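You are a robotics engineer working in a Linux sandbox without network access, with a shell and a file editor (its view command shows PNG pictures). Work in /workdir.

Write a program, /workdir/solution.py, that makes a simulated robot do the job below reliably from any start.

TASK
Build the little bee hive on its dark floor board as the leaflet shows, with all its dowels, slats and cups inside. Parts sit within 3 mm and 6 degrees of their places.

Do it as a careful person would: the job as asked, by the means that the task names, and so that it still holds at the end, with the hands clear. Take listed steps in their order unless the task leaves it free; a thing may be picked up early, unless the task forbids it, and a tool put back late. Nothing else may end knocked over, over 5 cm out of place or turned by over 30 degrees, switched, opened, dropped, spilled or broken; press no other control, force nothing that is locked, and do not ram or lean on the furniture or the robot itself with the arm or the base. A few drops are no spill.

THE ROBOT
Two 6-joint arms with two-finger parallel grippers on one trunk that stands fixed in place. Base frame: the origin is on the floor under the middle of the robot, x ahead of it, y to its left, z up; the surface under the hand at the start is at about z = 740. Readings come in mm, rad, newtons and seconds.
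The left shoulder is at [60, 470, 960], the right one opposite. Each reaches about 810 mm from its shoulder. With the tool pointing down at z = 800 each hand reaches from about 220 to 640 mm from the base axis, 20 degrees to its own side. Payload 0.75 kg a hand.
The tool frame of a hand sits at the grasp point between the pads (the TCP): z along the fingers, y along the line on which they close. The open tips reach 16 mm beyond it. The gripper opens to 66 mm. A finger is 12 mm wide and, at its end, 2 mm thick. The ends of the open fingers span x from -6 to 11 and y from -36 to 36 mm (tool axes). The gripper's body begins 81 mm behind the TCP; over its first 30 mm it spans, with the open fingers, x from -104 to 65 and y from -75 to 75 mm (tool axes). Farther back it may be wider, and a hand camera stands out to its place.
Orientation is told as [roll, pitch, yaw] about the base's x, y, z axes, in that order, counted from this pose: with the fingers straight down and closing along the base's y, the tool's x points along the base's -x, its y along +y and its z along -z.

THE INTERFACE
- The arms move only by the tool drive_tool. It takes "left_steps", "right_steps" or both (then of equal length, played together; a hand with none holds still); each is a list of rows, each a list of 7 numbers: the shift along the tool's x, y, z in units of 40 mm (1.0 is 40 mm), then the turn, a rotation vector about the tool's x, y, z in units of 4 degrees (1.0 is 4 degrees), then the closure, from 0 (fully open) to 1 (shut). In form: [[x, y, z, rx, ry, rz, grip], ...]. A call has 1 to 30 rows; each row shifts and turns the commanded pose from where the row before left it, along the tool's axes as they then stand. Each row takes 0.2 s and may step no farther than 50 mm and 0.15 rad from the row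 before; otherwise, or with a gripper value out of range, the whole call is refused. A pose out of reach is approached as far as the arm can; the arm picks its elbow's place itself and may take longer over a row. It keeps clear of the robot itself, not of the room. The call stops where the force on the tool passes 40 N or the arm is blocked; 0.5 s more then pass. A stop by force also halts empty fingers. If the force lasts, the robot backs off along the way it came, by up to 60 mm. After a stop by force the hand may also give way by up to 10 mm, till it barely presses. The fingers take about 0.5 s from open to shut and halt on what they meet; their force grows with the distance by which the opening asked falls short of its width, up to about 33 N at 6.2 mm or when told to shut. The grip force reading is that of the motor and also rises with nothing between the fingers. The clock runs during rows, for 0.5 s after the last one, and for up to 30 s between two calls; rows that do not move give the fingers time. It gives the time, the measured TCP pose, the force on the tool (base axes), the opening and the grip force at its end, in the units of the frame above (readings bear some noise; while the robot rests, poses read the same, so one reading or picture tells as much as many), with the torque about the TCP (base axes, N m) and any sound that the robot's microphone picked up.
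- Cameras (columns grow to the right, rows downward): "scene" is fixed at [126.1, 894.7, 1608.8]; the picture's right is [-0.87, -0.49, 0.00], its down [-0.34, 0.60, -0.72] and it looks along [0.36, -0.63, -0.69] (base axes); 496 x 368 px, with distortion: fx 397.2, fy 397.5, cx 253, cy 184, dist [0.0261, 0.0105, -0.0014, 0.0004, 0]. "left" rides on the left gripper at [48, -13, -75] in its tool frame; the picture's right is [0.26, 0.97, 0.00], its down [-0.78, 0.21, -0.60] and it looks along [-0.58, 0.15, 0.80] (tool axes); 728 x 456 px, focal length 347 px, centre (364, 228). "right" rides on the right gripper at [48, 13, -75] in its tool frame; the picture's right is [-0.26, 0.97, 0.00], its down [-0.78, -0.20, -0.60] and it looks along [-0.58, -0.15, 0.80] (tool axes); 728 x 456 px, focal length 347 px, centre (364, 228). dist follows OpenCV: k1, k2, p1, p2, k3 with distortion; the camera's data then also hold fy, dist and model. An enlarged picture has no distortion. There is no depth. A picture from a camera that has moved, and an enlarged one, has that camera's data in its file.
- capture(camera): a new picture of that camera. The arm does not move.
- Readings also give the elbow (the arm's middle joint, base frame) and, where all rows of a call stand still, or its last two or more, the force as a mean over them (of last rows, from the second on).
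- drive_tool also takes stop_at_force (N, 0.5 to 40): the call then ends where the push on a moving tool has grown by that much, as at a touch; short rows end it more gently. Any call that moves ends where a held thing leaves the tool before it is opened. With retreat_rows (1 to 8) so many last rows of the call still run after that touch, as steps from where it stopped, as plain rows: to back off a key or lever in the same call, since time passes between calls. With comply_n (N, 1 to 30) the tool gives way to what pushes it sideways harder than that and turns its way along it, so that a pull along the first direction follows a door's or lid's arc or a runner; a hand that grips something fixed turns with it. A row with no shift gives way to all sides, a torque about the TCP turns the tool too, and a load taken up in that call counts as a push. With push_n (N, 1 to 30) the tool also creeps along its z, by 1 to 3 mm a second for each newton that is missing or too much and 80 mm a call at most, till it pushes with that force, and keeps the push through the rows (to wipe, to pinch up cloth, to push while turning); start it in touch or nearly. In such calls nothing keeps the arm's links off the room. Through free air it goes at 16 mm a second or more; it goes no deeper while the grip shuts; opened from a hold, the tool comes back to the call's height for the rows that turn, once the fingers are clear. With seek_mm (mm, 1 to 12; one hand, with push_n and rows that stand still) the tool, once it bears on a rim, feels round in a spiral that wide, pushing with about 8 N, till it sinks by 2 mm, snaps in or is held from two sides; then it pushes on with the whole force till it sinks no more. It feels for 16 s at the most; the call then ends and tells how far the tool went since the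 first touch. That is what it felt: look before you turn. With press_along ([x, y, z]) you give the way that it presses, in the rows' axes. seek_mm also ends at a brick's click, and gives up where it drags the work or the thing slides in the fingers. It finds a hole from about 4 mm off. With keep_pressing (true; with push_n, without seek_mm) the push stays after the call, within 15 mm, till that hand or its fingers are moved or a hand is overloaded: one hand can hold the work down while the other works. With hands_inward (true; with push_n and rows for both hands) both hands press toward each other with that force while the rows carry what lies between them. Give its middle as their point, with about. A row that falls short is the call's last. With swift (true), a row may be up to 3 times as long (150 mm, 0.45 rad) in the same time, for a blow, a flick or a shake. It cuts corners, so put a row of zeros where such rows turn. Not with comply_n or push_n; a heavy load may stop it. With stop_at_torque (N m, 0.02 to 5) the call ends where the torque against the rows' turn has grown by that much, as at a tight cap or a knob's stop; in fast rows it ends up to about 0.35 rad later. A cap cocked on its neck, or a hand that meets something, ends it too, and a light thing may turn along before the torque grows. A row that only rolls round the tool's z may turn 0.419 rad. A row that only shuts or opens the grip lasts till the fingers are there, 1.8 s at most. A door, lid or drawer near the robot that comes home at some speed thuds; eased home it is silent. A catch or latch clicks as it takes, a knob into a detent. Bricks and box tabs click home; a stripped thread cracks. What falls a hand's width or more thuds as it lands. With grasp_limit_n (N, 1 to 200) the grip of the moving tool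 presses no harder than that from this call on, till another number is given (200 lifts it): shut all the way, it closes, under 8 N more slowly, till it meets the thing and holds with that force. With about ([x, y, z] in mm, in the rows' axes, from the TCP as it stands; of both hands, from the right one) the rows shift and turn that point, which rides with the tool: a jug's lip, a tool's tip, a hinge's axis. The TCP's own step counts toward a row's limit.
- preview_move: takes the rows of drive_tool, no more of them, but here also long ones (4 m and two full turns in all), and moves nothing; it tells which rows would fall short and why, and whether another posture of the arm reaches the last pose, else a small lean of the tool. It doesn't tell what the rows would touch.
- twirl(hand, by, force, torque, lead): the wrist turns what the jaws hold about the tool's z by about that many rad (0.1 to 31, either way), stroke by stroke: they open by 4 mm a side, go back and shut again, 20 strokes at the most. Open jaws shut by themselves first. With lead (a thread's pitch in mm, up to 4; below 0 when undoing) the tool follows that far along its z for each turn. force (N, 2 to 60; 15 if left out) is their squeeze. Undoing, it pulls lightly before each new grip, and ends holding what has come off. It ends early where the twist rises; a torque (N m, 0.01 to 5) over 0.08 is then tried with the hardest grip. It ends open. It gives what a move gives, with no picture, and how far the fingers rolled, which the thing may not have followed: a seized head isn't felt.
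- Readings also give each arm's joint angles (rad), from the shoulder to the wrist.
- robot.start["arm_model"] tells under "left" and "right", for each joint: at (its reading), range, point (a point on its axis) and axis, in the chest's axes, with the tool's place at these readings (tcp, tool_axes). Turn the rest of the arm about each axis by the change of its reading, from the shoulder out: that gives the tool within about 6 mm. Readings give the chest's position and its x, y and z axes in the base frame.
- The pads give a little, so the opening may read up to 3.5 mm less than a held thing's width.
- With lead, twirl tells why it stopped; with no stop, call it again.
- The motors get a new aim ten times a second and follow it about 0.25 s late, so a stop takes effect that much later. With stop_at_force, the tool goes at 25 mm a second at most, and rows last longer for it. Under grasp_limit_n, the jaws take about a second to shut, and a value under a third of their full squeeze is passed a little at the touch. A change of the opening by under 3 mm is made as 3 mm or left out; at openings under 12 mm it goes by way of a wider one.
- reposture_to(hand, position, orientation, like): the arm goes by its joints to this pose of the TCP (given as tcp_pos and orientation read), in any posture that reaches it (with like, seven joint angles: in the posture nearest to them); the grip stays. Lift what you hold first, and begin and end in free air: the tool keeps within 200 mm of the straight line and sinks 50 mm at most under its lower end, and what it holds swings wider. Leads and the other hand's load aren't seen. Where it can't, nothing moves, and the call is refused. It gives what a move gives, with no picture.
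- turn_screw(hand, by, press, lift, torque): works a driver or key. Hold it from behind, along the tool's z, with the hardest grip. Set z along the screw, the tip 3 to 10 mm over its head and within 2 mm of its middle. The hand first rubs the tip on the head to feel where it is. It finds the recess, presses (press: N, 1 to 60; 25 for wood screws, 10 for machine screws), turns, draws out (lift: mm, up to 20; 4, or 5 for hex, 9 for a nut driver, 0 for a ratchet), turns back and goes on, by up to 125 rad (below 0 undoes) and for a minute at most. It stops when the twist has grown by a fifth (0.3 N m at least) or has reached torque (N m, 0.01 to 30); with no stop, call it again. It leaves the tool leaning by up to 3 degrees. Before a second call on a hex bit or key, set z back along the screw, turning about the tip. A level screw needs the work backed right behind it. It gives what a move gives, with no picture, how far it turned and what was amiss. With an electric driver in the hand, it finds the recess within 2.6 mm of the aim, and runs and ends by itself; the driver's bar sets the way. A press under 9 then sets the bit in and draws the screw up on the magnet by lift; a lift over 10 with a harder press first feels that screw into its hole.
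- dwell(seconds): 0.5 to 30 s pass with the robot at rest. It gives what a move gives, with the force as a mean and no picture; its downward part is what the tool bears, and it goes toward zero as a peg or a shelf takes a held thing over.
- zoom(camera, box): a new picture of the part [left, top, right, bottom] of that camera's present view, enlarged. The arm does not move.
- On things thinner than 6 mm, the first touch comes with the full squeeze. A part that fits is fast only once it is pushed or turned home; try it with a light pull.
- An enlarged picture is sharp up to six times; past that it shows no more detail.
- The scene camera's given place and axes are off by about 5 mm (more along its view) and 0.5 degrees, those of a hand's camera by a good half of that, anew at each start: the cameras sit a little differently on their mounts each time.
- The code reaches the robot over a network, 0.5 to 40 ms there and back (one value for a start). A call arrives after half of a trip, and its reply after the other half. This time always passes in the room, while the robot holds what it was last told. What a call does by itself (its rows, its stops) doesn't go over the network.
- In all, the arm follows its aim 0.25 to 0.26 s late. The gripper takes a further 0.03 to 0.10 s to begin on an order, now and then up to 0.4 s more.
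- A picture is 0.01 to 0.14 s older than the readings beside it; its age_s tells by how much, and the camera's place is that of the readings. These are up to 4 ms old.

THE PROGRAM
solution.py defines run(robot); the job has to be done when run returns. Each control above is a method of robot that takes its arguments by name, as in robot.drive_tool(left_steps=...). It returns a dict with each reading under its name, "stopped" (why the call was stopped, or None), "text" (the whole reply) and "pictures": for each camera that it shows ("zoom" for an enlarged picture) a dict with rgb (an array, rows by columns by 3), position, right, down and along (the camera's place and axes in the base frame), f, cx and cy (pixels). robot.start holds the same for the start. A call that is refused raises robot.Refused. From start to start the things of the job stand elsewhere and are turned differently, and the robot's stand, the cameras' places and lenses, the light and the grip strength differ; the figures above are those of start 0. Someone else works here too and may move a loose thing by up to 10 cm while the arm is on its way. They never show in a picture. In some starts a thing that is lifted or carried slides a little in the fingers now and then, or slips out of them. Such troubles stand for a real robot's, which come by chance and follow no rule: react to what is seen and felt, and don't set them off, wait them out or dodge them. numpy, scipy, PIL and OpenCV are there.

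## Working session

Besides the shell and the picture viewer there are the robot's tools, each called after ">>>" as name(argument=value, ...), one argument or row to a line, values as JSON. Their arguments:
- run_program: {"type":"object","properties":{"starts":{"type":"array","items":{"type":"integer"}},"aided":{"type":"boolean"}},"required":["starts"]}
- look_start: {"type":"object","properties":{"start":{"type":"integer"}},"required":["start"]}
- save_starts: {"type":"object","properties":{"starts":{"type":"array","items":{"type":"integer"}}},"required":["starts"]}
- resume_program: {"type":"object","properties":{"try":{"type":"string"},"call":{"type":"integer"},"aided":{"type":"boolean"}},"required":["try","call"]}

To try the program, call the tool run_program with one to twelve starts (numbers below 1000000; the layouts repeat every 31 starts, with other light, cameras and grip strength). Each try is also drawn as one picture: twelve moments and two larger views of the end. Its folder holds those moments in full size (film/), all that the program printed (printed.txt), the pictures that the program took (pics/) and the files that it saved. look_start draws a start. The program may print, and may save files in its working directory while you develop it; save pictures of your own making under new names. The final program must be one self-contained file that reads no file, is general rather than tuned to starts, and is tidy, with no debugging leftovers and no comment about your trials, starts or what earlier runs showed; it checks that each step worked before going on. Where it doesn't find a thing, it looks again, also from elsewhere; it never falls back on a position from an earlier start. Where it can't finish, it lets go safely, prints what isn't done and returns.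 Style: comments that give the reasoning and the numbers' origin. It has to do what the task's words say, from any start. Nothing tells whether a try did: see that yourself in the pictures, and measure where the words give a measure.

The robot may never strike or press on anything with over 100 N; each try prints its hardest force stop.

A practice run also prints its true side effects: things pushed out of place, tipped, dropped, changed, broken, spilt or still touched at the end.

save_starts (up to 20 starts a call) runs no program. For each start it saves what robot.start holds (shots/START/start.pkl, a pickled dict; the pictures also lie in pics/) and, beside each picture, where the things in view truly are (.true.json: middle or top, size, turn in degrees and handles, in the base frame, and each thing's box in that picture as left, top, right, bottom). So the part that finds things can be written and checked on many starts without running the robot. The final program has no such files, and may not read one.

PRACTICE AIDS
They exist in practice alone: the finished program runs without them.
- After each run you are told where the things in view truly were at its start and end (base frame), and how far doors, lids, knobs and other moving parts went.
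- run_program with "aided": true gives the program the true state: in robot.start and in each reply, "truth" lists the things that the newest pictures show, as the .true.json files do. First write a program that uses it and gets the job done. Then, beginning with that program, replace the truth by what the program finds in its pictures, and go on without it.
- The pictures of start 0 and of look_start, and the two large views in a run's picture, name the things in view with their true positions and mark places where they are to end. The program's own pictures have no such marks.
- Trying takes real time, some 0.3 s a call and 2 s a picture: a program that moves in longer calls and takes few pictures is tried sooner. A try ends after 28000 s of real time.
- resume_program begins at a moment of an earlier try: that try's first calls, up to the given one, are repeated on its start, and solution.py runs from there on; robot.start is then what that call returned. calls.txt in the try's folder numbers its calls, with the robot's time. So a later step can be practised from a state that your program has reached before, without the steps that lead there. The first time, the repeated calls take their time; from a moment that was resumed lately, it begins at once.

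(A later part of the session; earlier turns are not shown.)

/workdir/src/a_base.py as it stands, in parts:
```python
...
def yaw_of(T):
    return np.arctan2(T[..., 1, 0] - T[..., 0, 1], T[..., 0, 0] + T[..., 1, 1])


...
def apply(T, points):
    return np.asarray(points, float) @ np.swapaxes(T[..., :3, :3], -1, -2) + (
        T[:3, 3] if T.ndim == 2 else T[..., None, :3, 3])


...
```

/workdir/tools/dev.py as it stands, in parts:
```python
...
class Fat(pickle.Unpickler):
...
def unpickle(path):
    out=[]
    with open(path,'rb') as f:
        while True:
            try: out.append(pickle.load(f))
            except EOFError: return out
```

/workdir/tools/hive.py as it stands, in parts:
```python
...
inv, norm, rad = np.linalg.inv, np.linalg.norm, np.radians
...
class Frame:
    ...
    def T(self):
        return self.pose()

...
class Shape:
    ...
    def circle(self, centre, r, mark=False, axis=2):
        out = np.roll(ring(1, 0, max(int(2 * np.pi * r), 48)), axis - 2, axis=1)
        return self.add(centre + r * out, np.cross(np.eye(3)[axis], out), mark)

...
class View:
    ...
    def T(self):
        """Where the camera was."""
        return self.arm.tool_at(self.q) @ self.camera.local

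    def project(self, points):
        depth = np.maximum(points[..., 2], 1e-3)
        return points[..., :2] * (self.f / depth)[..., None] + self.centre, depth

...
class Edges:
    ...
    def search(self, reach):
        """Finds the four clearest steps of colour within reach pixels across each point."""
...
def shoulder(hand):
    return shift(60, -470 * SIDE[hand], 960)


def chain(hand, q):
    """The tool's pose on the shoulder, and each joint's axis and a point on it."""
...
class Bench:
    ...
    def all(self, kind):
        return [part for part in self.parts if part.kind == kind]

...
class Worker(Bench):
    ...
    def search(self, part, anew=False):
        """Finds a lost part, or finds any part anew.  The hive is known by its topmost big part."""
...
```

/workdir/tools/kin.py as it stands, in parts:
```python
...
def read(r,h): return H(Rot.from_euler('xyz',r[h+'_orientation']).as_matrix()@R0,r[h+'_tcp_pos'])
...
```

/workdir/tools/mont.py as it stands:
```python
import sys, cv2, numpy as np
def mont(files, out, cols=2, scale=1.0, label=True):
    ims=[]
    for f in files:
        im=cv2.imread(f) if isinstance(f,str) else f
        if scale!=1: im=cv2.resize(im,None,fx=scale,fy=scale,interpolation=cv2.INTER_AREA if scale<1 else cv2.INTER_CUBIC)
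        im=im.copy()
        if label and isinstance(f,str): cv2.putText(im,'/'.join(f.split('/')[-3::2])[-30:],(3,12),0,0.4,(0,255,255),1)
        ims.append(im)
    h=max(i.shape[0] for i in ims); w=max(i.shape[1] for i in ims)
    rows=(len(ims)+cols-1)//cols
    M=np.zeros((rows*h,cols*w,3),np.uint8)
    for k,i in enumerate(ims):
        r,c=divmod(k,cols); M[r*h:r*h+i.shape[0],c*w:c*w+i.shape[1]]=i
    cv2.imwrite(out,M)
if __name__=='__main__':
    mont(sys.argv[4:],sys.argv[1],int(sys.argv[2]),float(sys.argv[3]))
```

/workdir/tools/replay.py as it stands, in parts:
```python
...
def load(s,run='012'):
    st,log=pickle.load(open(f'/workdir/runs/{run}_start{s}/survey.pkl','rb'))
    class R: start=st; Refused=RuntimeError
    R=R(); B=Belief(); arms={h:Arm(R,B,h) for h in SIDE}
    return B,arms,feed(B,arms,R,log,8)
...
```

```bash
cd /workdir && cat > /tmp/q.py <<'E'
import sys,re; sys.path.insert(0,'/workdir/tools')
from dev import *
np.set_printoptions(precision=2)
for s in (0,3,7,9):
    d='/workdir/runs/037_start%d/'%s
    M={m['call']:m for m in unpickle(d+'moves.pkl')}
    L=open(d+'log.txt').read().split('\n'); leg=None
    for l in L:
        if ' LEG ' in l: leg=l
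        if leg and ' down ' in l:
            c=int(l.split()[0]); m=M.get(c) or M.get(c-1); T=shoulder(m['hand'])@chain(m['hand'],m['q'])[0]
            print(s,leg.split()[2],re.search(r'tilts \[.*?\]',leg).group(0),l,m['q'],T[:3,3].round(),T[:3,0]); leg=None
E
python3 /tmp/q.py | cut -c1-230
```

```text
0 dowel tilts [ 0.0 -0.0] 102  down [-2.2  0.6  0.1 -4.9 -5.6 -0.6] [-0.4 -0.4  1.2] [-0.30  0.34  2.34  0.41  0.43 -1.31] [358.00 529.00 757.00] [-0.80  0.58 -0.17]
0 dowel tilts [-40.0  50.0] 126  down [-0.5  0.7 -0.6 -4.6  0.2  0.7] [-2.1 -2.0  2.5] [-0.75  0.69  1.97  0.71  1.20  0.40] [351.00 577.00 758.00] [ 0.06 -0.65  0.76]
0 cup tilts [-10.0 -10.0] 174  down [ 0.6 -1.5 -1.6 -0.9  1.1 -0.4] [1.0 0.4 1.1] [ 0.52  0.77  1.43 -0.09  1.11 -0.96] [ 469.00 -252.00  762.00] [-0.03 -0.99  0.15]
0 cup tilts [-40.0  50.0] 197  down [ 1.9  1.4  0.1 -0.1 -1.4  0.0] [-2.1 -0.4  2.3] [0.13 0.59 2.06 1.53 0.61 0.81] [ 472.00 -302.00  764.00] [0.36 0.64 0.68]
3 dowel tilts [-40.1  50.0] 101  down [ 0.5 -0.5  1.7 -2.4  1.1 -0.4] [-3.8  2.5  4.2] [ 1.03  0.70  2.01 -0.90  1.07 -0.38] [335.00 279.00 746.00] [0.32 0.58 0.75]
3 cup tilts [-40.1  50.0] 150  down [ 0.8  0.6  0.2  0.3  1.4 -4.0] [-0.8 -2.3  2.0] [ 0.81  0.54  2.18 -1.11  0.77 -0.58] [ 377.00 -317.00  758.00] [ 0.54 -0.56  0.63]
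3 cup tilts [-40.0  50.0] 181  down [0.9 0.3 0.2 0.5 0.2 0.1] [-3.2 -0.6  2.6] [0.23 0.72 1.76 0.68 1.16 0.70] [ 388.00 -274.00  760.00] [-0.45  0.60  0.66]
3 bung tilts [-39.2  50.0] 242  down [ 0.5  0.3  0.1  0.1 -0.1 -0.1] [ 0.5 -0.7  1.0] [ 0.31  0.35  2.06 -0.01  0.67  0.37] [413.00 357.00 799.00] [-1.00 -0.04 -0.06]
3 bung tilts [-38.3  50.0] 333  down [-0.2 -0.1  2.8 -0.4  0.5 -0.5] [-6.3 -1.6  9.5] [-0.08  0.48  2.33 -2.04  0.38 -0.41] [435.00 567.00 750.00] [0.54 0.62 0.56]
3 bung tilts [-40.0  50.0] 365  down [-0.9 -0.1 -1.3  0.5 -0.2 -0.5] [-1.7  0.0  1.2] [ 0.12  0.48  2.37 -1.70  0.54 -0.43] [410.00 532.00 752.00] [0.44 0.67 0.60]
3 dowel tilts [ 0.0 -0.0] 410  down [-0.1  1.4  1.6 -8.2  3.5 -0.8] [-0.5  0.1  8.1] [-0.13  0.49  2.03  0.28  0.68 -2.28] [423.00 482.00 757.00] [ 0.35  0.92 -0.17]
3 dowel tilts [-40.0  50.0] 432  down [ 1.1  0.3  8.7  2.0  0.7 -0.3] [-11.9  -3.2  29.1] [-0.53  0.62  2.19  1.28  0.88  0.49] [410.00 505.00 751.00] [ 0.39 -0.55  0.73]
3 dowel tilts [ -7.2 -20.0] 443  down [-1.0 -0.5  1.5 -0.9 -0.4  0.3] [1.4 0.4 1.3] [ 0.05  0.49  2.00 -0.23  0.70 -0.82] [429.00 479.00 760.00] [-0.49  0.86  0.14]
3 dowel tilts [-40.0  50.0] 465  down [ 1.5  1.2  8.0 -5.0 -2.4  1.1] [-12.6  -7.2  34.5] [-0.74  0.61  2.21  1.07  0.95  0.42] [362.00 553.00 751.00] [ 0.35 -0.58  0.74]
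7 dowel tilts [-40.1  50.0] 99  down [ 0.7  0.7 10.5  0.5  0.3 -0.4] [-11.1  -6.0  28.3] [-0.73  0.63  2.14  0.94  1.06  0.41] [356.00 546.00 758.00] [ 0.22 -0.60  0.77]
7 dowel tilts [  1.9 -10.0] 116  down [-2.1 -0.6  0.4  0.6  0.3  1.3] [-0.9 -0.8  1.5] [-0.35  0.37  2.27  0.42  0.55 -2.01] [362.00 533.00 759.00] [-0.26  0.94 -0.21]
7 dowel tilts [-1.3 10.0] 145  down [ 0.4 -0.7  1.0  0.9 -0.1 -0.4] [ 0.2 -0.1  0.9] [ 0.18  0.35  2.29 -0.06  0.56  2.10] [349.00 424.00 761.00] [ 0.29 -0.96 -0.05]
7 dowel tilts [-40.0  50.0] 167  down [ 1.9 -0.2 10.7  0.4 -0.3  0.3] [-9.3 -6.5 28.2] [-0.67  0.68  2.00  0.77  1.17  0.40] [363.00 548.00 758.00] [ 0.05 -0.64  0.77]
7 dowel tilts [ 8.2 20.0] 184  down [-0.6 -1.2 -0.6 -0.1  0.1 -0.1] [1.0 0.6 2.0] [-0.07  0.37  2.28 -0.46  0.51  1.97] [366.00 534.00 759.00] [ 0.07 -0.97 -0.22]
7 dowel tilts [-40.0  50.0] 207  down [ 0.2 -1.4  1.3  0.5  0.3 -0.8] [-3.3  0.6  5.0] [-0.76  0.59  2.39  1.24  0.91  0.20] [332.00 522.00 750.00] [ 0.34 -0.55  0.76]
9 dowel tilts [-30.0 -30.0] 100  down [ 0.7 -1.4  0.4  2.7 -0.8  0.2] [-2.1  1.1  2.4] [ 0.42  0.64  1.88 -0.83  0.88 -0.91] [462.00 413.00 757.00] [0.32 0.75 0.57]
9 dowel tilts [-40.0  50.0] 123  down [ 3.7 -0.1  8.3  0.8  0.4 -0.4] [-7.4 -5.7 22.7] [-0.85  0.65  2.10  1.01  1.07  0.43] [365.00 594.00 761.00] [ 0.32 -0.54  0.78]
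9 dowel tilts [ -8.4 -20.0] 141  down [-1.6 -0.4  0.3 -0.1  0.0  0.2] [0.6 1.2 1.2] [-0.25  0.42  2.16 -0.23  0.64 -1.15] [365.00 576.00 758.00] [-0.45  0.88  0.15]
9 dowel tilts [-40.0  50.0] 164  down [ 2.2  1.1  9.0  1.7  0.9 -0.4] [-9.7 -6.4 29.3] [-0.87  0.64  2.13  1.04  1.05  0.39] [361.00 593.00 762.00] [ 0.32 -0.53  0.78]
9 dowel tilts [-2.9 10.0] 174  down [-1.6 -0.2 -0.5 -1.1 -1.0 -0.5] [ 0.1 -0.2  1.5] [-0.39  0.38  2.23  0.09  0.55  1.63] [358.00 584.00 760.00] [ 0.51 -0.86  0.05]
9 dowel tilts [-40.0  50.0] 197  down [ 0.4  0.2 10.4  1.8  0.1  0.1] [-9.8 -9.4 26.2] [-0.86  0.73  1.88  0.68  1.30  0.31] [344.00 616.00 764.00] [-0.00 -0.62  0.79]
9 dowel tilts [ -6.8 -20.0] 208  down [-0.9 -0.5  0.3 -0.1  0.3  0.0] [-1.7  0.3  0.8] [-0.36  0.33  2.34 -0.26  0.40 -1.65] [339.00 597.00 759.00] [-0.05  0.99  0.12]
9 dowel tilts [-40.0  50.0] 232  down [ 1.6  0.5  8.9  1.4  0.8 -0.2] [-9.6 -7.2 23.9] [-0.85  0.70  1.96  0.98  1.12  0.53] [390.00 619.00 762.00] [ 0.33 -0.52  0.79]
9 dowel tilts [-22.6 -10.0] 273  down [-1.7 -0.2 -2.1 -1.3 -0.8  0.1] [ 1.2 -0.3  1.9] [-0.63  0.51  2.06  0.61  0.74  1.00] [388.00 613.00 758.00] [ 0.48 -0.79  0.39]
9 dowel tilts [-40.0  50.0] 296  down [ 0.6  0.4  8.9  2.0  0.6 -1.1] [-11.9  -7.8  27.6] [-0.82  0.68  2.00  0.87  1.16  0.44] [364.00 593.00 762.00] [ 0.21 -0.58  0.78]
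9 dowel tilts [-17.1 -30.0] 307  down [-1.2 -0.4 -0.9  0.6  0.2 -0.2] [ 0.6 -0.4  1.5] [-0.14  0.44  2.17 -0.49  0.68 -1.01] [364.00 573.00 757.00] [-0.28  0.91  0.30]
9 dowel tilts [-40.0  50.0] 330  down [ 1.2 -0.3  8.6  1.5  0.2  0.0] [-10.6  -8.7  20.2] [-0.77  0.80  1.70  0.59  1.40  0.42] [369.00 617.00 761.00] [-0.03 -0.62  0.78]
9 dowel tilts [  2.0 -10.0] 348  down [-1.1 -1.3  0.3  0.5  0.2  0.7] [0.3 0.7 1.0] [-0.43  0.41  2.16  0.07  0.60 -2.14] [363.00 599.00 758.00] [ 0.08  1.00 -0.05]
9 dowel tilts [-40.0  50.0] 372  down [ 1.4  1.6  9.6  1.4  0.9 -0.6] [-8.5 -7.9 29.6] [-0.97  0.64  2.13  0.98  1.08  0.38] [339.00 616.00 763.00] [ 0.33 -0.52  0.79]
9 dowel tilts [-27.0  50.0] 383  down [-0.2 -0.3 -1.5 -1.1 -0.7  0.2] [-2.5 -0.2  1.5] [-0.15  0.49  2.15 -0.60  0.82 -0.70] [344.00 595.00 756.00] [-0.45  0.77  0.45]
9 dowel tilts [-0.1 -0.0] 479  down [-0.6 -0.1 -0.1 -3.0  0.2 -0.6] [-1.4 -1.1  5.7] [ 0.81  0.88  1.23 -0.26  1.17  2.11] [ 441.00 -140.00  759.00] [-0.36  0.89 -0.27]
9 dowel tilts [  0.7 -10.0] 508  down [-1.4 -1.1 -1.2 -0.3  0.4 -0.1] [-1.6 -1.0  2.2] [ 0.79  0.57  1.84 -0.05  0.72 -0.58] [ 356.00 -178.00  756.00] [-0.16 -0.99  0.01]
9 dowel tilts [-40.0  50.0] 531  down [ 2.0  0.3 15.0 -1.0 -0.7  0.2] [-14.9  -8.7  26.3] [0.40 0.88 1.53 0.79 1.39 0.60] [ 367.00 -189.00  766.00] [-0.49  0.34  0.80]
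9 dowel tilts [-24.0 -10.0] 544  down [ 0.4 -1.3 -1.8  3.7  4.4 -0.6] [-0.9  0.8  1.3] [0.60 0.64 1.74 0.41 0.92 0.94] [ 362.00 -186.00  758.00] [-0.77  0.54  0.34]
9 dowel tilts [-40.0  50.0] 566  down [ 0.5  0.7  2.1  0.2 -1.8 -0.0] [-3.1 -2.7  1.7] [0.56 0.84 1.53 0.34 1.48 0.28] [ 320.00 -228.00  755.00] [-0.71 -0.10  0.69]
9 dowel tilts [ 0.0 -0.0] 614  down [-1.0  0.6 -1.3 -0.5 -0.9  0.0] [-3.2  0.7 10.2] [-0.06  0.39  2.24  0.20  0.35 -0.54] [409.00 477.00 758.00] [-0.94  0.29 -0.18]
9 dowel tilts [ 8.5 20.0] 644  down [-0.2  0.7  0.5 -0.3 -0.4  0.6] [-1.1 -0.8  5.9] [-0.03  0.44  2.18 -0.38  0.82  2.18] [340.00 533.00 760.00] [ 0.28 -0.90 -0.33]
9 dowel tilts [-40.0  50.0] 667  down [ 2.9  0.4 10.4  0.7  0.4  0.0] [-9.9 -6.5 37.4] [-0.82  0.60  2.25  1.21  0.98  0.33] [363.00 569.00 762.00] [ 0.37 -0.50  0.79]
9 dowel tilts [ -8.0 -20.0] 678  down [-0.4 -0.9 -0.1 -0.9 -0.9 -0.2] [0.8 0.1 0.9] [-0.16  0.41  2.19 -0.26  0.63 -0.93] [367.00 551.00 759.00] [-0.55  0.82  0.17]
9 dowel tilts [-40.0  50.0] 702  down [ 3.4  1.3 11.6 -0.5  0.5  0.7] [-13.5  -1.4  35.5] [ 0.10  0.60  2.24 -1.23  0.97 -0.53] [365.00 595.00 762.00] [0.15 0.62 0.77]
9 dowel tilts [-1.6 10.0] 712  down [ 1.0  0.6 -0.4  1.1 -0.2 -0.6] [ 1.2 -0.2  1.1] [-0.37  0.44  2.11 -0.07  0.68 -2.02] [366.00 599.00 759.00] [ 0.13  0.99 -0.00]
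9 dowel tilts [-40.0  50.0] 734  down [1.2 0.3 9.4 0.9 0.8 0.0] [-10.0  -7.0  31.2] [-0.82  0.64  2.13  1.16  1.01  0.43] [385.00 592.00 762.00] [ 0.37 -0.49  0.78]
```

```bash
cd /workdir && f(){ echo "== $1 $2"; awk -v a=$2 -v b=$3 '$1>=a && $1<=b' runs/037_start$1/log.txt | awk '!/confirm/ || $(NF-1)>0.52' | cut -c1-200 | head -${4:-30}; }; f 0 231 241; f 3 216 225; f 3 229 236; f 9 415 425; f 7 221 233; f 3 500 517; f 9 441 451
```

```text
== 0 231
231 DROPPED bung [296.1 511.7 802.3] [([308.0, 495.0, 751.0], -165.0, 71, [730.0, 771.0])]
231 CHECKPOINT dropped t=380 cpu=30
235 travel left 13 [ 1.1 -0.5  0.9  0.1 -0.2  0.1]
236   see search br80/144 tr68/154 pl50/86 bu8/47 do20/44 do64/40
239 travel left 38 [-0.3 -0.3  0.4 -0.1 -0.0  0.1]
240   see search ne82/76 br96/31 tr89/78 pl73/129 bu16/46 do82/40 do73/37
240 score 0.9
240 confirm bung [327.0 504.0 752.0] [314.0 507.0 752.0] lean 90 yaw -103 0.54 -2
240 score 0.8
240 confirm bung [308.0 489.0 747.0] [303.0 503.0 747.0] lean 72 yaw -70 0.55 0
240 confirm bung [301.0 488.0 747.0] [302.0 502.0 747.0] lean 72 yaw -66 0.56 1
240 score 0.4
240 confirm bung [333.0 469.0 752.0] [329.0 460.0 754.0] lean 97 yaw -15 0.71 2
240 confirm bung [335.0 462.0 752.0] [328.0 453.0 749.0] lean 71 yaw 28 0.57 -3
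240 confirm bung [339.0 457.0 752.0] [333.0 451.0 752.0] lean 91 yaw 64 0.69 4
240 confirm bung [346.0 456.0 752.0] [341.0 448.0 753.0] lean 91 yaw 90 0.62 -2
240 confirm bung [357.0 475.0 752.0] [348.0 471.0 754.0] lean 87 yaw -127 0.72 3
240 confirm bung [346.0 482.0 752.0] [346.0 482.0 752.0] lean 90 yaw -90 0.55 -5
240 confirm bung [339.0 480.0 752.0] [339.0 480.0 752.0] lean 90 yaw -60 0.55 -5
240 confirm bung [335.0 475.0 752.0] [332.0 474.0 749.0] lean 89 yaw -39 0.57 -3
240 confirm bung [335.0 462.0 747.0] [333.0 452.0 748.0] lean 67 yaw 35 0.56 -5
240 confirm bung [340.0 458.0 747.0] [336.0 451.0 747.0] lean 61 yaw 52 0.67 1
240 confirm bung [358.0 469.0 747.0] [358.0 469.0 747.0] lean 72 yaw 180 0.53 -7
240 confirm bung [346.0 469.0 766.0] [353.0 464.0 761.0] lean 149 yaw 19 0.63 0
240 FOUND bung [ 37.0 -60.8  12.0 -87.3 -66.0 -97.5] [333.1 450.9 752.0] lean 91.3
241 RESULT bung True [339.4 462.3 751.7] lean 91 calls 7 []
== 3 216
216 DROPPED bung [413.1 583.5 779.7] [([454.0, 586.0, 754.0], -78.0, 180, [740.0, 768.0])]
216 CHECKPOINT dropped t=360 cpu=30
220 travel left 9 [ 1.3 -1.5  1.8 -0.4 -0.0 -0.2]
221   see search br94/170 bu15/47
224 travel left 30 [ 0.5 -0.9 -1.8  0.1  0.0  0.3]
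225   see search br84/173 tr80/77 pl84/73 bu17/48 do78/39 do81/40 do83/24
225 score 0.4
225 confirm bung [415.0 356.0 790.0] [415.0 356.0 790.0] lean 0 yaw 0 0.55 3
225 confirm bung [404.0 350.0 802.0] [406.0 353.0 801.0] lean 89 yaw 24 0.56 -4
225 confirm bung [422.0 367.0 802.0] [419.0 367.0 802.0] lean 94 yaw -118 0.59 -1
225 confirm bung [415.0 369.0 802.0] [415.0 369.0 802.0] lean 90 yaw -90 0.53 -6
225 confirm bung [409.0 367.0 802.0] [409.0 367.0 802.0] lean 90 yaw -60 0.55 -6
225 confirm bung [404.0 363.0 802.0] [404.0 363.0 802.0] lean 90 yaw -30 0.54 -6
225 confirm bung [404.0 350.0 797.0] [405.0 354.0 798.0] lean 91 yaw 24 0.57 -3
225 confirm bung [426.0 350.0 797.0] [430.0 353.0 795.0] lean 72 yaw 154 0.56 -5
225 confirm bung [427.0 356.0 797.0] [430.0 360.0 795.0] lean 84 yaw -175 0.6 -2
225 confirm bung [426.0 362.0 797.0] [431.0 364.0 796.0] lean 89 yaw -156 0.72 6
225 confirm bung [421.0 367.0 797.0] [430.0 371.0 796.0] lean 88 yaw -131 0.59 -2
225 confirm bung [409.0 367.0 797.0] [414.0 369.0 797.0] lean 76 yaw -62 0.62 -1
225 confirm bung [415.0 356.0 816.0] [415.0 356.0 816.0] lean 180 yaw 0 0.54 -5
225 FOUND bung [  17.5 -219.3   56.1   48.3  -75.4  -16.6] [430.6 364.1 796.1] lean 89.2
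225 LEG bung left Righting cost 1 lean 89 > 0 tilts [-39.2  50.0] [430.6 364.1 796.1] [415.2 512.7 740.0]
== 3 229
231 travel left 23 [ 0.5  0.6 -0.0  0.2  0.1 -0.2]
232   see search ne92/212 br95/250 fl87/92 tr90/180 pl94/69 bu38/53 do78/28 do91/33
234 travel left 11 [-0.1 -3.2 -0.1  0.0 -0.3 -0.2]
235   see search ne96/304 br90/274 ho83/8 fl91/127 tr88/172 pl77/60 bu29/50 do73/28 do81/26 do83/22 do81/27
235 score 0.4
235 confirm bung [439.0 587.0 740.0] [440.0 583.0 740.0] lean 0 yaw -6 0.67 12
235 confirm bung [439.0 600.0 752.0] [439.0 600.0 752.0] lean 90 yaw -90 0.55 -1
235 confirm bung [439.0 574.0 747.0] [439.0 574.0 747.0] lean 72 yaw 90 0.53 -5
235 confirm bung [445.0 597.0 747.0] [445.0 597.0 747.0] lean 72 yaw -120 0.54 -3
235 confirm bung [439.0 599.0 747.0] [446.0 593.0 747.0] lean 72 yaw -97 0.57 1
235 confirm bung [439.0 587.0 766.0] [442.0 587.0 766.0] lean 180 yaw 146 0.77 22
235 FOUND bung [ 11.8 222.7 -30.1 117.1  29.5 117.8] [442.4 586.9 766.0] lean 179.9
236 RESULT bung True [442.4 586.9 753.0] lean 180 calls 17 []
== 9 415
415 DROPPED bung [343.6 157.6 789.8] [([327.0, 134.0, 752.0], 77.0, 92, [739.0, 765.0])]
415 CHECKPOINT dropped t=657 cpu=49
420 travel left 24 [-1.4 -0.8 -0.7 -0.2  0.2  0.1]
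421   see search ne78/66 fl89/101 tr94/346 pl61/92 bu24/44 do92/47 do83/74 do88/16
423 travel left 10 [-1.4 -0.4  1.1 -0.4  0.1 -0.3]
424   see search ne96/54 ho64/11 fl93/172 tr93/23 re66/52 pl81/107 bu42/48 do83/13 do84/38
424 score 0.6
424 score 0.5
424 confirm bung [547.0 200.0 770.0] [548.0 212.0 763.0] lean 94 yaw 1 0.68 4
424 confirm bung [549.0 207.0 770.0] [553.0 214.0 763.0] lean 98 yaw -11 0.87 12
424 confirm bung [548.0 200.0 765.0] [553.0 210.0 762.0] lean 88 yaw 7 0.75 9
424 confirm bung [554.0 190.0 765.0] [549.0 199.0 757.0] lean 70 yaw 61 0.55 -5
424 confirm bung [573.0 200.0 765.0] [572.0 205.0 755.0] lean 72 yaw 177 0.6 -2
424 FOUND bung [209.3  56.2  23.0  48.1  86.2  25.1] [552.9 213.8 763.0] lean 97.5
425 RESULT bung True [565.5 211.0 761.3] lean 98 calls 7 []
== 7 221
221   see search ne96/14 br78/178 tr90/234 bu92/16 do87/68 do95/74 do71/46
224 travel left 31 [-2.3  2.6  1.6 -0.0 -0.3  0.1]
225   see search br80/139 tr57/102 do86/31 do94/13 do73/46
225 score 0.5
225 confirm dowel [271.0 741.0 740.0] [280.0 738.0 740.0] lean 0 yaw -0 0.64 5
225 FOUND dowel [-137.3  247.1    0.0    0.1    0.0  -88.0] [279.8 737.7 740.0] lean 0.0
226 RESULT dowel True [279.8 737.7 755.0] lean 0 calls 139 []
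227 travel left 19 [ 1.1  0.5 -0.3  0.2 -0.1 -0.2]
228 travel right 15 [ 0.3  3.3 -0.4  0.2  0.4  0.4]
229   see take_hold li98/127 cu92/106
231  near [-0.7  0.6  0.4  0.1  0.1  0.1]
233   see take_hold li117/11 cu6/166 cu94/47
233   see take_hold li117/11 cu8/152 cu97/46
233   RETRY False 0.31 0.34
233  down [-0.1  0.8 -0.7  0.1  0.0  0.1] [1.0 1.3 1.4]
233 EXC Traceback (most recent call last):
== 3 500
500 DROPPED dowel [582.1 559.3 786.7] [([450.0, 537.0, 755.0], 107.0, 180, [740.0, 770.0])]
500 CHECKPOINT dropped t=796 cpu=53
504 travel left 22 [-0.4  0.8  0.8 -0.1 -0.1 -0.1]
505   see search br80/182 tr48/111 bu98/75 do13/44 do71/53 do81/26 do87/44
507 travel left 12 [ 1.5  1.1  3.4  0.6 -0.3 -0.2]
508   see search ne69/222 br86/215 bu95/86 do12/40 do72/82
508 score 0.5
508 confirm dowel [427.0 762.0 745.0] [422.0 761.0 745.0] lean 90 yaw 2 0.56 3
508 confirm dowel [457.0 762.0 745.0] [451.0 762.0 745.0] lean 90 yaw -178 0.55 0
508 confirm dowel [442.0 777.0 745.0] [439.0 788.0 745.0] lean 90 yaw -89 0.55 -1
508 score 0.4
508 score 0.8
508 confirm dowel [517.0 540.0 795.0] [514.0 541.0 795.0] lean 91 yaw -3 0.59 5
508 confirm dowel [519.0 532.0 795.0] [524.0 540.0 795.0] lean 90 yaw 26 0.57 4
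508 confirm dowel [524.0 527.0 795.0] [521.0 523.0 794.0] lean 95 yaw 36 0.6 6
508 confirm dowel [547.0 540.0 795.0] [550.0 535.0 795.0] lean 86 yaw 160 0.66 11
508 confirm dowel [545.0 547.0 795.0] [550.0 554.0 796.0] lean 91 yaw -154 0.55 1
508 confirm dowel [532.0 555.0 795.0] [527.0 549.0 794.0] lean 91 yaw -84 0.55 -2
508 confirm dowel [524.0 553.0 795.0] [532.0 558.0 797.0] lean 94 yaw -68 0.55 -3
508 confirm dowel [519.0 547.0 795.0] [527.0 554.0 797.0] lean 97 yaw -36 0.55 -3
508 FOUND dowel [-32.6 -23.9  54.6 113.7 -43.7 -83.3] [549.6 535.4 794.6] lean 86.2
508 LEG dowel left Righting cost 3 lean 86 > 0 tilts [ 56.2 -30.0] [549.6 535.4 794.6] [534.8 583.9 740.0]
509 travel left 8 [-2.4 -3.5  0.8  0.2  0.3 -0.4]
510   see take_hold ne78/169 br91/183 do25/85
510   refit dowel 34/77
510 TROUBLE something isn't where it was
512 travel left 19 [-1.6 -1.6  0.1 -0.3  0.5 -0.1]
513   see search ne97/136 br90/301 tr66/21 do46/51
515 travel left 16 [ 0.8  0.3 -2.6 -0.0  0.2 -0.2]
516   see search br93/176 bu110/28 do26/52 do72/26
== 9 441
441 DROPPED plate [438.8 -33.5 776.7] [([402.0, -6.0, 756.0], 74.0, 77, [740.0, 773.0])]
441 CHECKPOINT dropped t=704 cpu=52
445 travel right 9 [ 1.3  0.0  0.9  0.1 -0.2  0.1]
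446   see search ho77/77 fl85/92 sl81/104 sl90/73 sl96/116 re73/33 pl22/90 cu91/64 cu95/158 do90/35
449 travel right 26 [-0.8 -0.2 -1.3 -0.3  0.3  0.1]
450   see search ne71/230 li98/237 ho84/174 fl93/151 sl91/44 sl85/27 sl74/33 re85/55 pl10/98 cu78/60 cu79/75 bu43/17
450 score 1.0
450 confirm plate [394.0 -30.0 742.0] [380.0 -30.0 741.0] lean 95 yaw 85 0.77 20
450 confirm plate [415.0 -17.0 742.0] [408.0 -17.0 733.0] lean 61 yaw 165 0.57 13
450 confirm plate [419.0  -5.0 742.0] [419.0  -6.0 738.0] lean 87 yaw -173 0.58 5
450 confirm plate [381.0  17.0 742.0] [380.0  17.0 734.0] lean 76 yaw -61 0.55 -9
450 confirm plate [372.0   8.0 742.0] [371.0   7.0 739.0] lean 82 yaw -39 0.63 6
450 confirm plate [372.0  -5.0 742.0] [364.0  -2.0 732.0] lean 33 yaw 179 0.59 10
450 confirm plate [412.0  -5.0 766.0] [398.0  -6.0 768.0] lean 127 yaw -13 0.63 9
450 confirm plate [394.0  13.0 766.0] [396.0  17.0 760.0] lean 99 yaw 84 0.55 0
450 confirm plate [378.0   4.0 766.0] [376.0   3.0 761.0] lean 103 yaw 157 0.67 28
450 confirm plate [376.0  -5.0 766.0] [372.0  -5.0 763.0] lean 103 yaw -179 0.56 4
450 confirm plate [385.0 -21.0 766.0] [380.0 -19.0 762.0] lean 107 yaw -133 0.58 8
450 confirm plate [394.0 -23.0 766.0] [404.0 -37.0 758.0] lean 101 yaw -72 0.56 7
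450 confirm plate [403.0 -21.0 766.0] [410.0 -30.0 754.0] lean 96 yaw -55 0.56 7
450 FOUND plate [-62.5  36.9  20.9  -3.6 104.8 -27.4] [376.4   3.4 760.9] lean 103.4
451 RESULT plate True [397.7  -4.1 747.9] lean 103 calls 7 [([402.0, -6.0, 756.0], 74.0, 77, [740.0, 773.0])]
```

View /workdir/runs/037_start3/film.png

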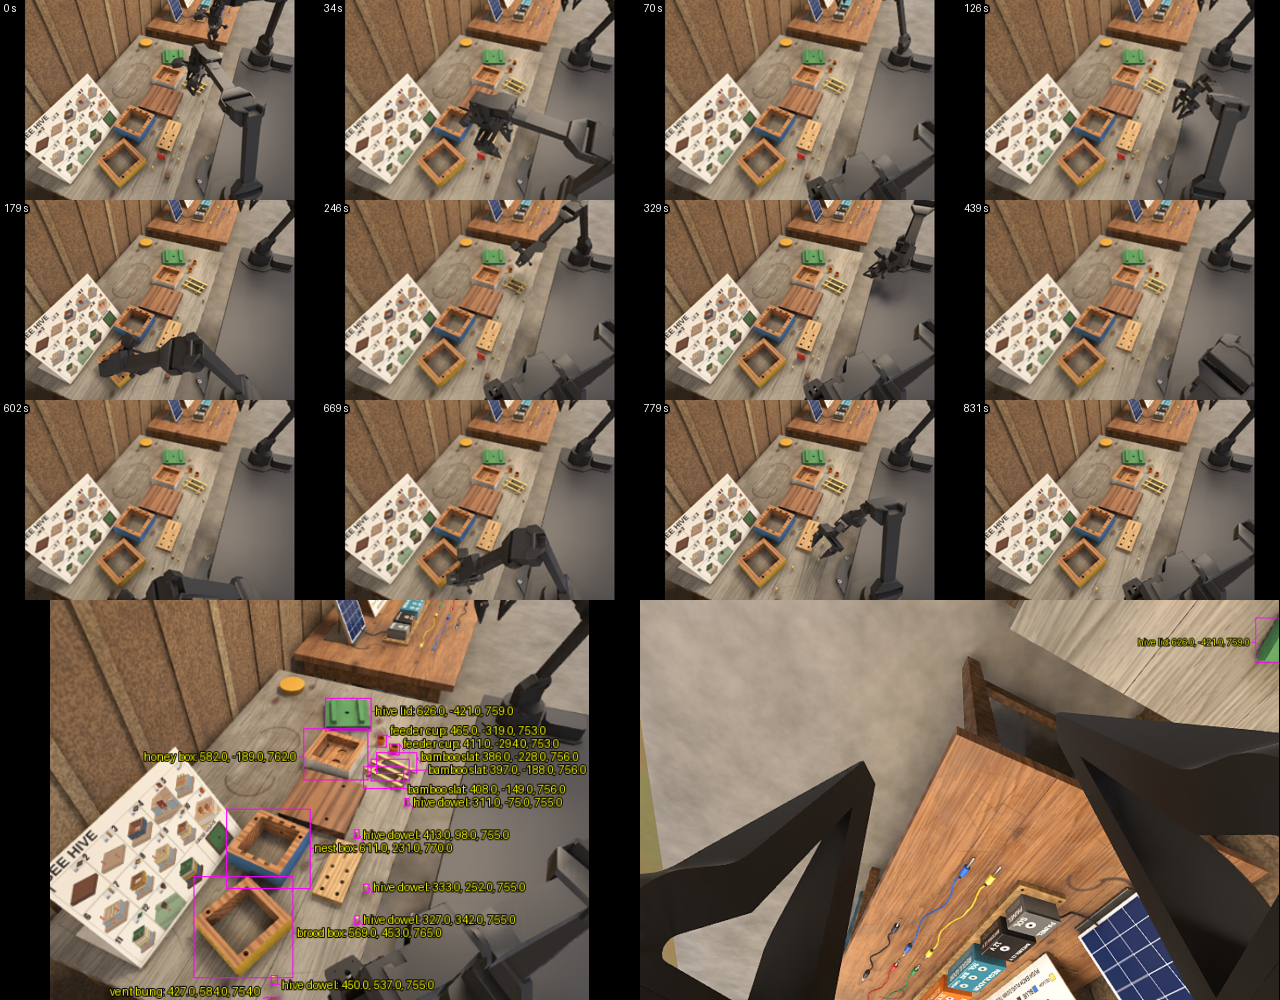

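```bash
cd /workdir && cat > /tmp/area.py <<'E'
import sys,glob; sys.path.insert(0,'/workdir/tools')
from dev import *
from scipy.spatial import HalfspaceIntersection
for d in sorted(glob.glob('/workdir/runs/037_start*'))+sorted(glob.glob('/workdir/runs/036_start*')):
    f=sorted(x for x in glob.glob(d+'/ck/[0-9]*.pkl'))[0]
    w,c,e=Fat(open(f,'rb')).load()
    V=HalfspaceIntersection(w.area,np.array([500.,100])).intersections
    V=V[ConvexHull(V).vertices]
    print(d[-11:],'leaf',w.all('leaflet')[0].T[:2,3].round(),round(np.degrees(yaw_of(w.all('leaflet')[0].T))),' '.join('(%.0f,%.0f)'%tuple(v) for v in V))
E
python3 /tmp/area.py | cut -c1-260
```

```text
/037_start0 leaf [729.0 470.0] -2 (240,680) (240,-341) (609,-396) (760,-344) (920,250) (937,673) (937,673) (559,693)
/037_start3 leaf [716.0 410.0] -3 (276,-464) (566,-527) (713,-466) (906,189) (906,190) (925,613) (862,616) (726,622) (276,620)
/037_start7 leaf [789.0 358.0] 0 (289,570) (289,-482) (606,-543) (988,145) (990,569) (545,638)
/037_start9 leaf [751.0 413.0] -1 (954,623) (554,705) (248,625) (248,-377) (563,-470) (701,-390) (949,199)
36_start127 leaf [730.0 412.0] -2 (294,622) (294,-462) (587,-526) (734,-464) (922,192) (938,616) (874,619) (738,624)
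036_start20 leaf [711.0 292.0] -1 (239,603) (239,-474) (647,-513) (906,75) (916,499) (647,604) (488,623)
036_start21 leaf [761.0 449.0] -4 (297,685) (297,-337) (421,-372) (579,-344) (737,-122) (945,223) (976,646) (976,646) (445,714)
036_start22 leaf [745.0 339.0] -2 (938,120) (953,543) (889,546) (753,551) (237,549) (237,-466) (413,-565) (700,-250)
036_start23 leaf [691.0 464.0] 1 (566,-451) (896,256) (887,680) (887,680) (240,680) (240,-413) (406,-446)
036_start24 leaf [729.0 523.0] -3 (245,741) (245,-312) (450,-334) (610,-324) (731,-102) (919,301) (940,724) (940,724) (567,761) (407,753)
036_start25 leaf [745.0 329.0] 2 (242,-465) (601,-563) (699,-437) (953,124) (939,547) (500,616) (242,547)
036_start26 leaf [721.0 446.0] 0 (245,658) (245,-410) (671,-444) (921,234) (921,658) (512,695)
036_start27 leaf [801.0 434.0] 1 (1006,227) (996,651) (507,699) (332,651) (332,-412) (624,-455) (782,-432)
036_start28 leaf [779.0 313.0] -4 (293,524) (293,-466) (567,-527) (715,-468) (964,88) (993,511) (591,609) (591,609)
036_start29 leaf [746.0 310.0] 2 (952,104) (941,528) (485,628) (485,628) (258,575) (258,-485) (588,-551) (741,-502)
036_start30 leaf [730.0 379.0] 2 (247,-381) (600,-479) (698,-352) (937,174) (923,598) (526,709) (247,639)
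```

```bash
cd /workdir && cat > /tmp/edge.py <<'E'
import sys,glob; sys.path.insert(0,'/workdir/tools')
from dev import *
from scipy.spatial import HalfspaceIntersection
ims=[]
for d,c in (('037_start3',221),('037_start3',505),('037_start7',225),('037_start0',93),('037_start9',117),('037_start9',191)):
    fs=sorted(glob.glob('/workdir/runs/%s/ck/v*.pkl'%d)); f=min(fs,key=lambda x:abs(int(x[-8:-4])-c))
    w,_,v=Fat(open(f,'rb')).load()
    V=HalfspaceIntersection(w.area,np.array([500.,100])).intersections; V=V[ConvexHull(V).vertices]
    im=v.rgb[:,:,::-1].copy()
    for a,b in zip(V,np.roll(V,1,0)):
        P=np.c_[np.linspace(a,b,100),np.full(100,740)]; uv,dp=v.project(apply(inv(v.T),P))
        for p in uv[dp>30]:
            if abs(p).max()<2000: cv2.circle(im,tuple(map(int,p)),2,(0,0,255),-1)
    ims.append(im)
cv2.imwrite('/workdir/view/a.png',cv2.resize(np.vstack([np.hstack(ims[k:k+2]) for k in (0,2,4)]),None,fx=.8,fy=.8,interpolation=cv2.INTER_AREA))
E
python3 /tmp/edge.py
```

```text
(no output)
```

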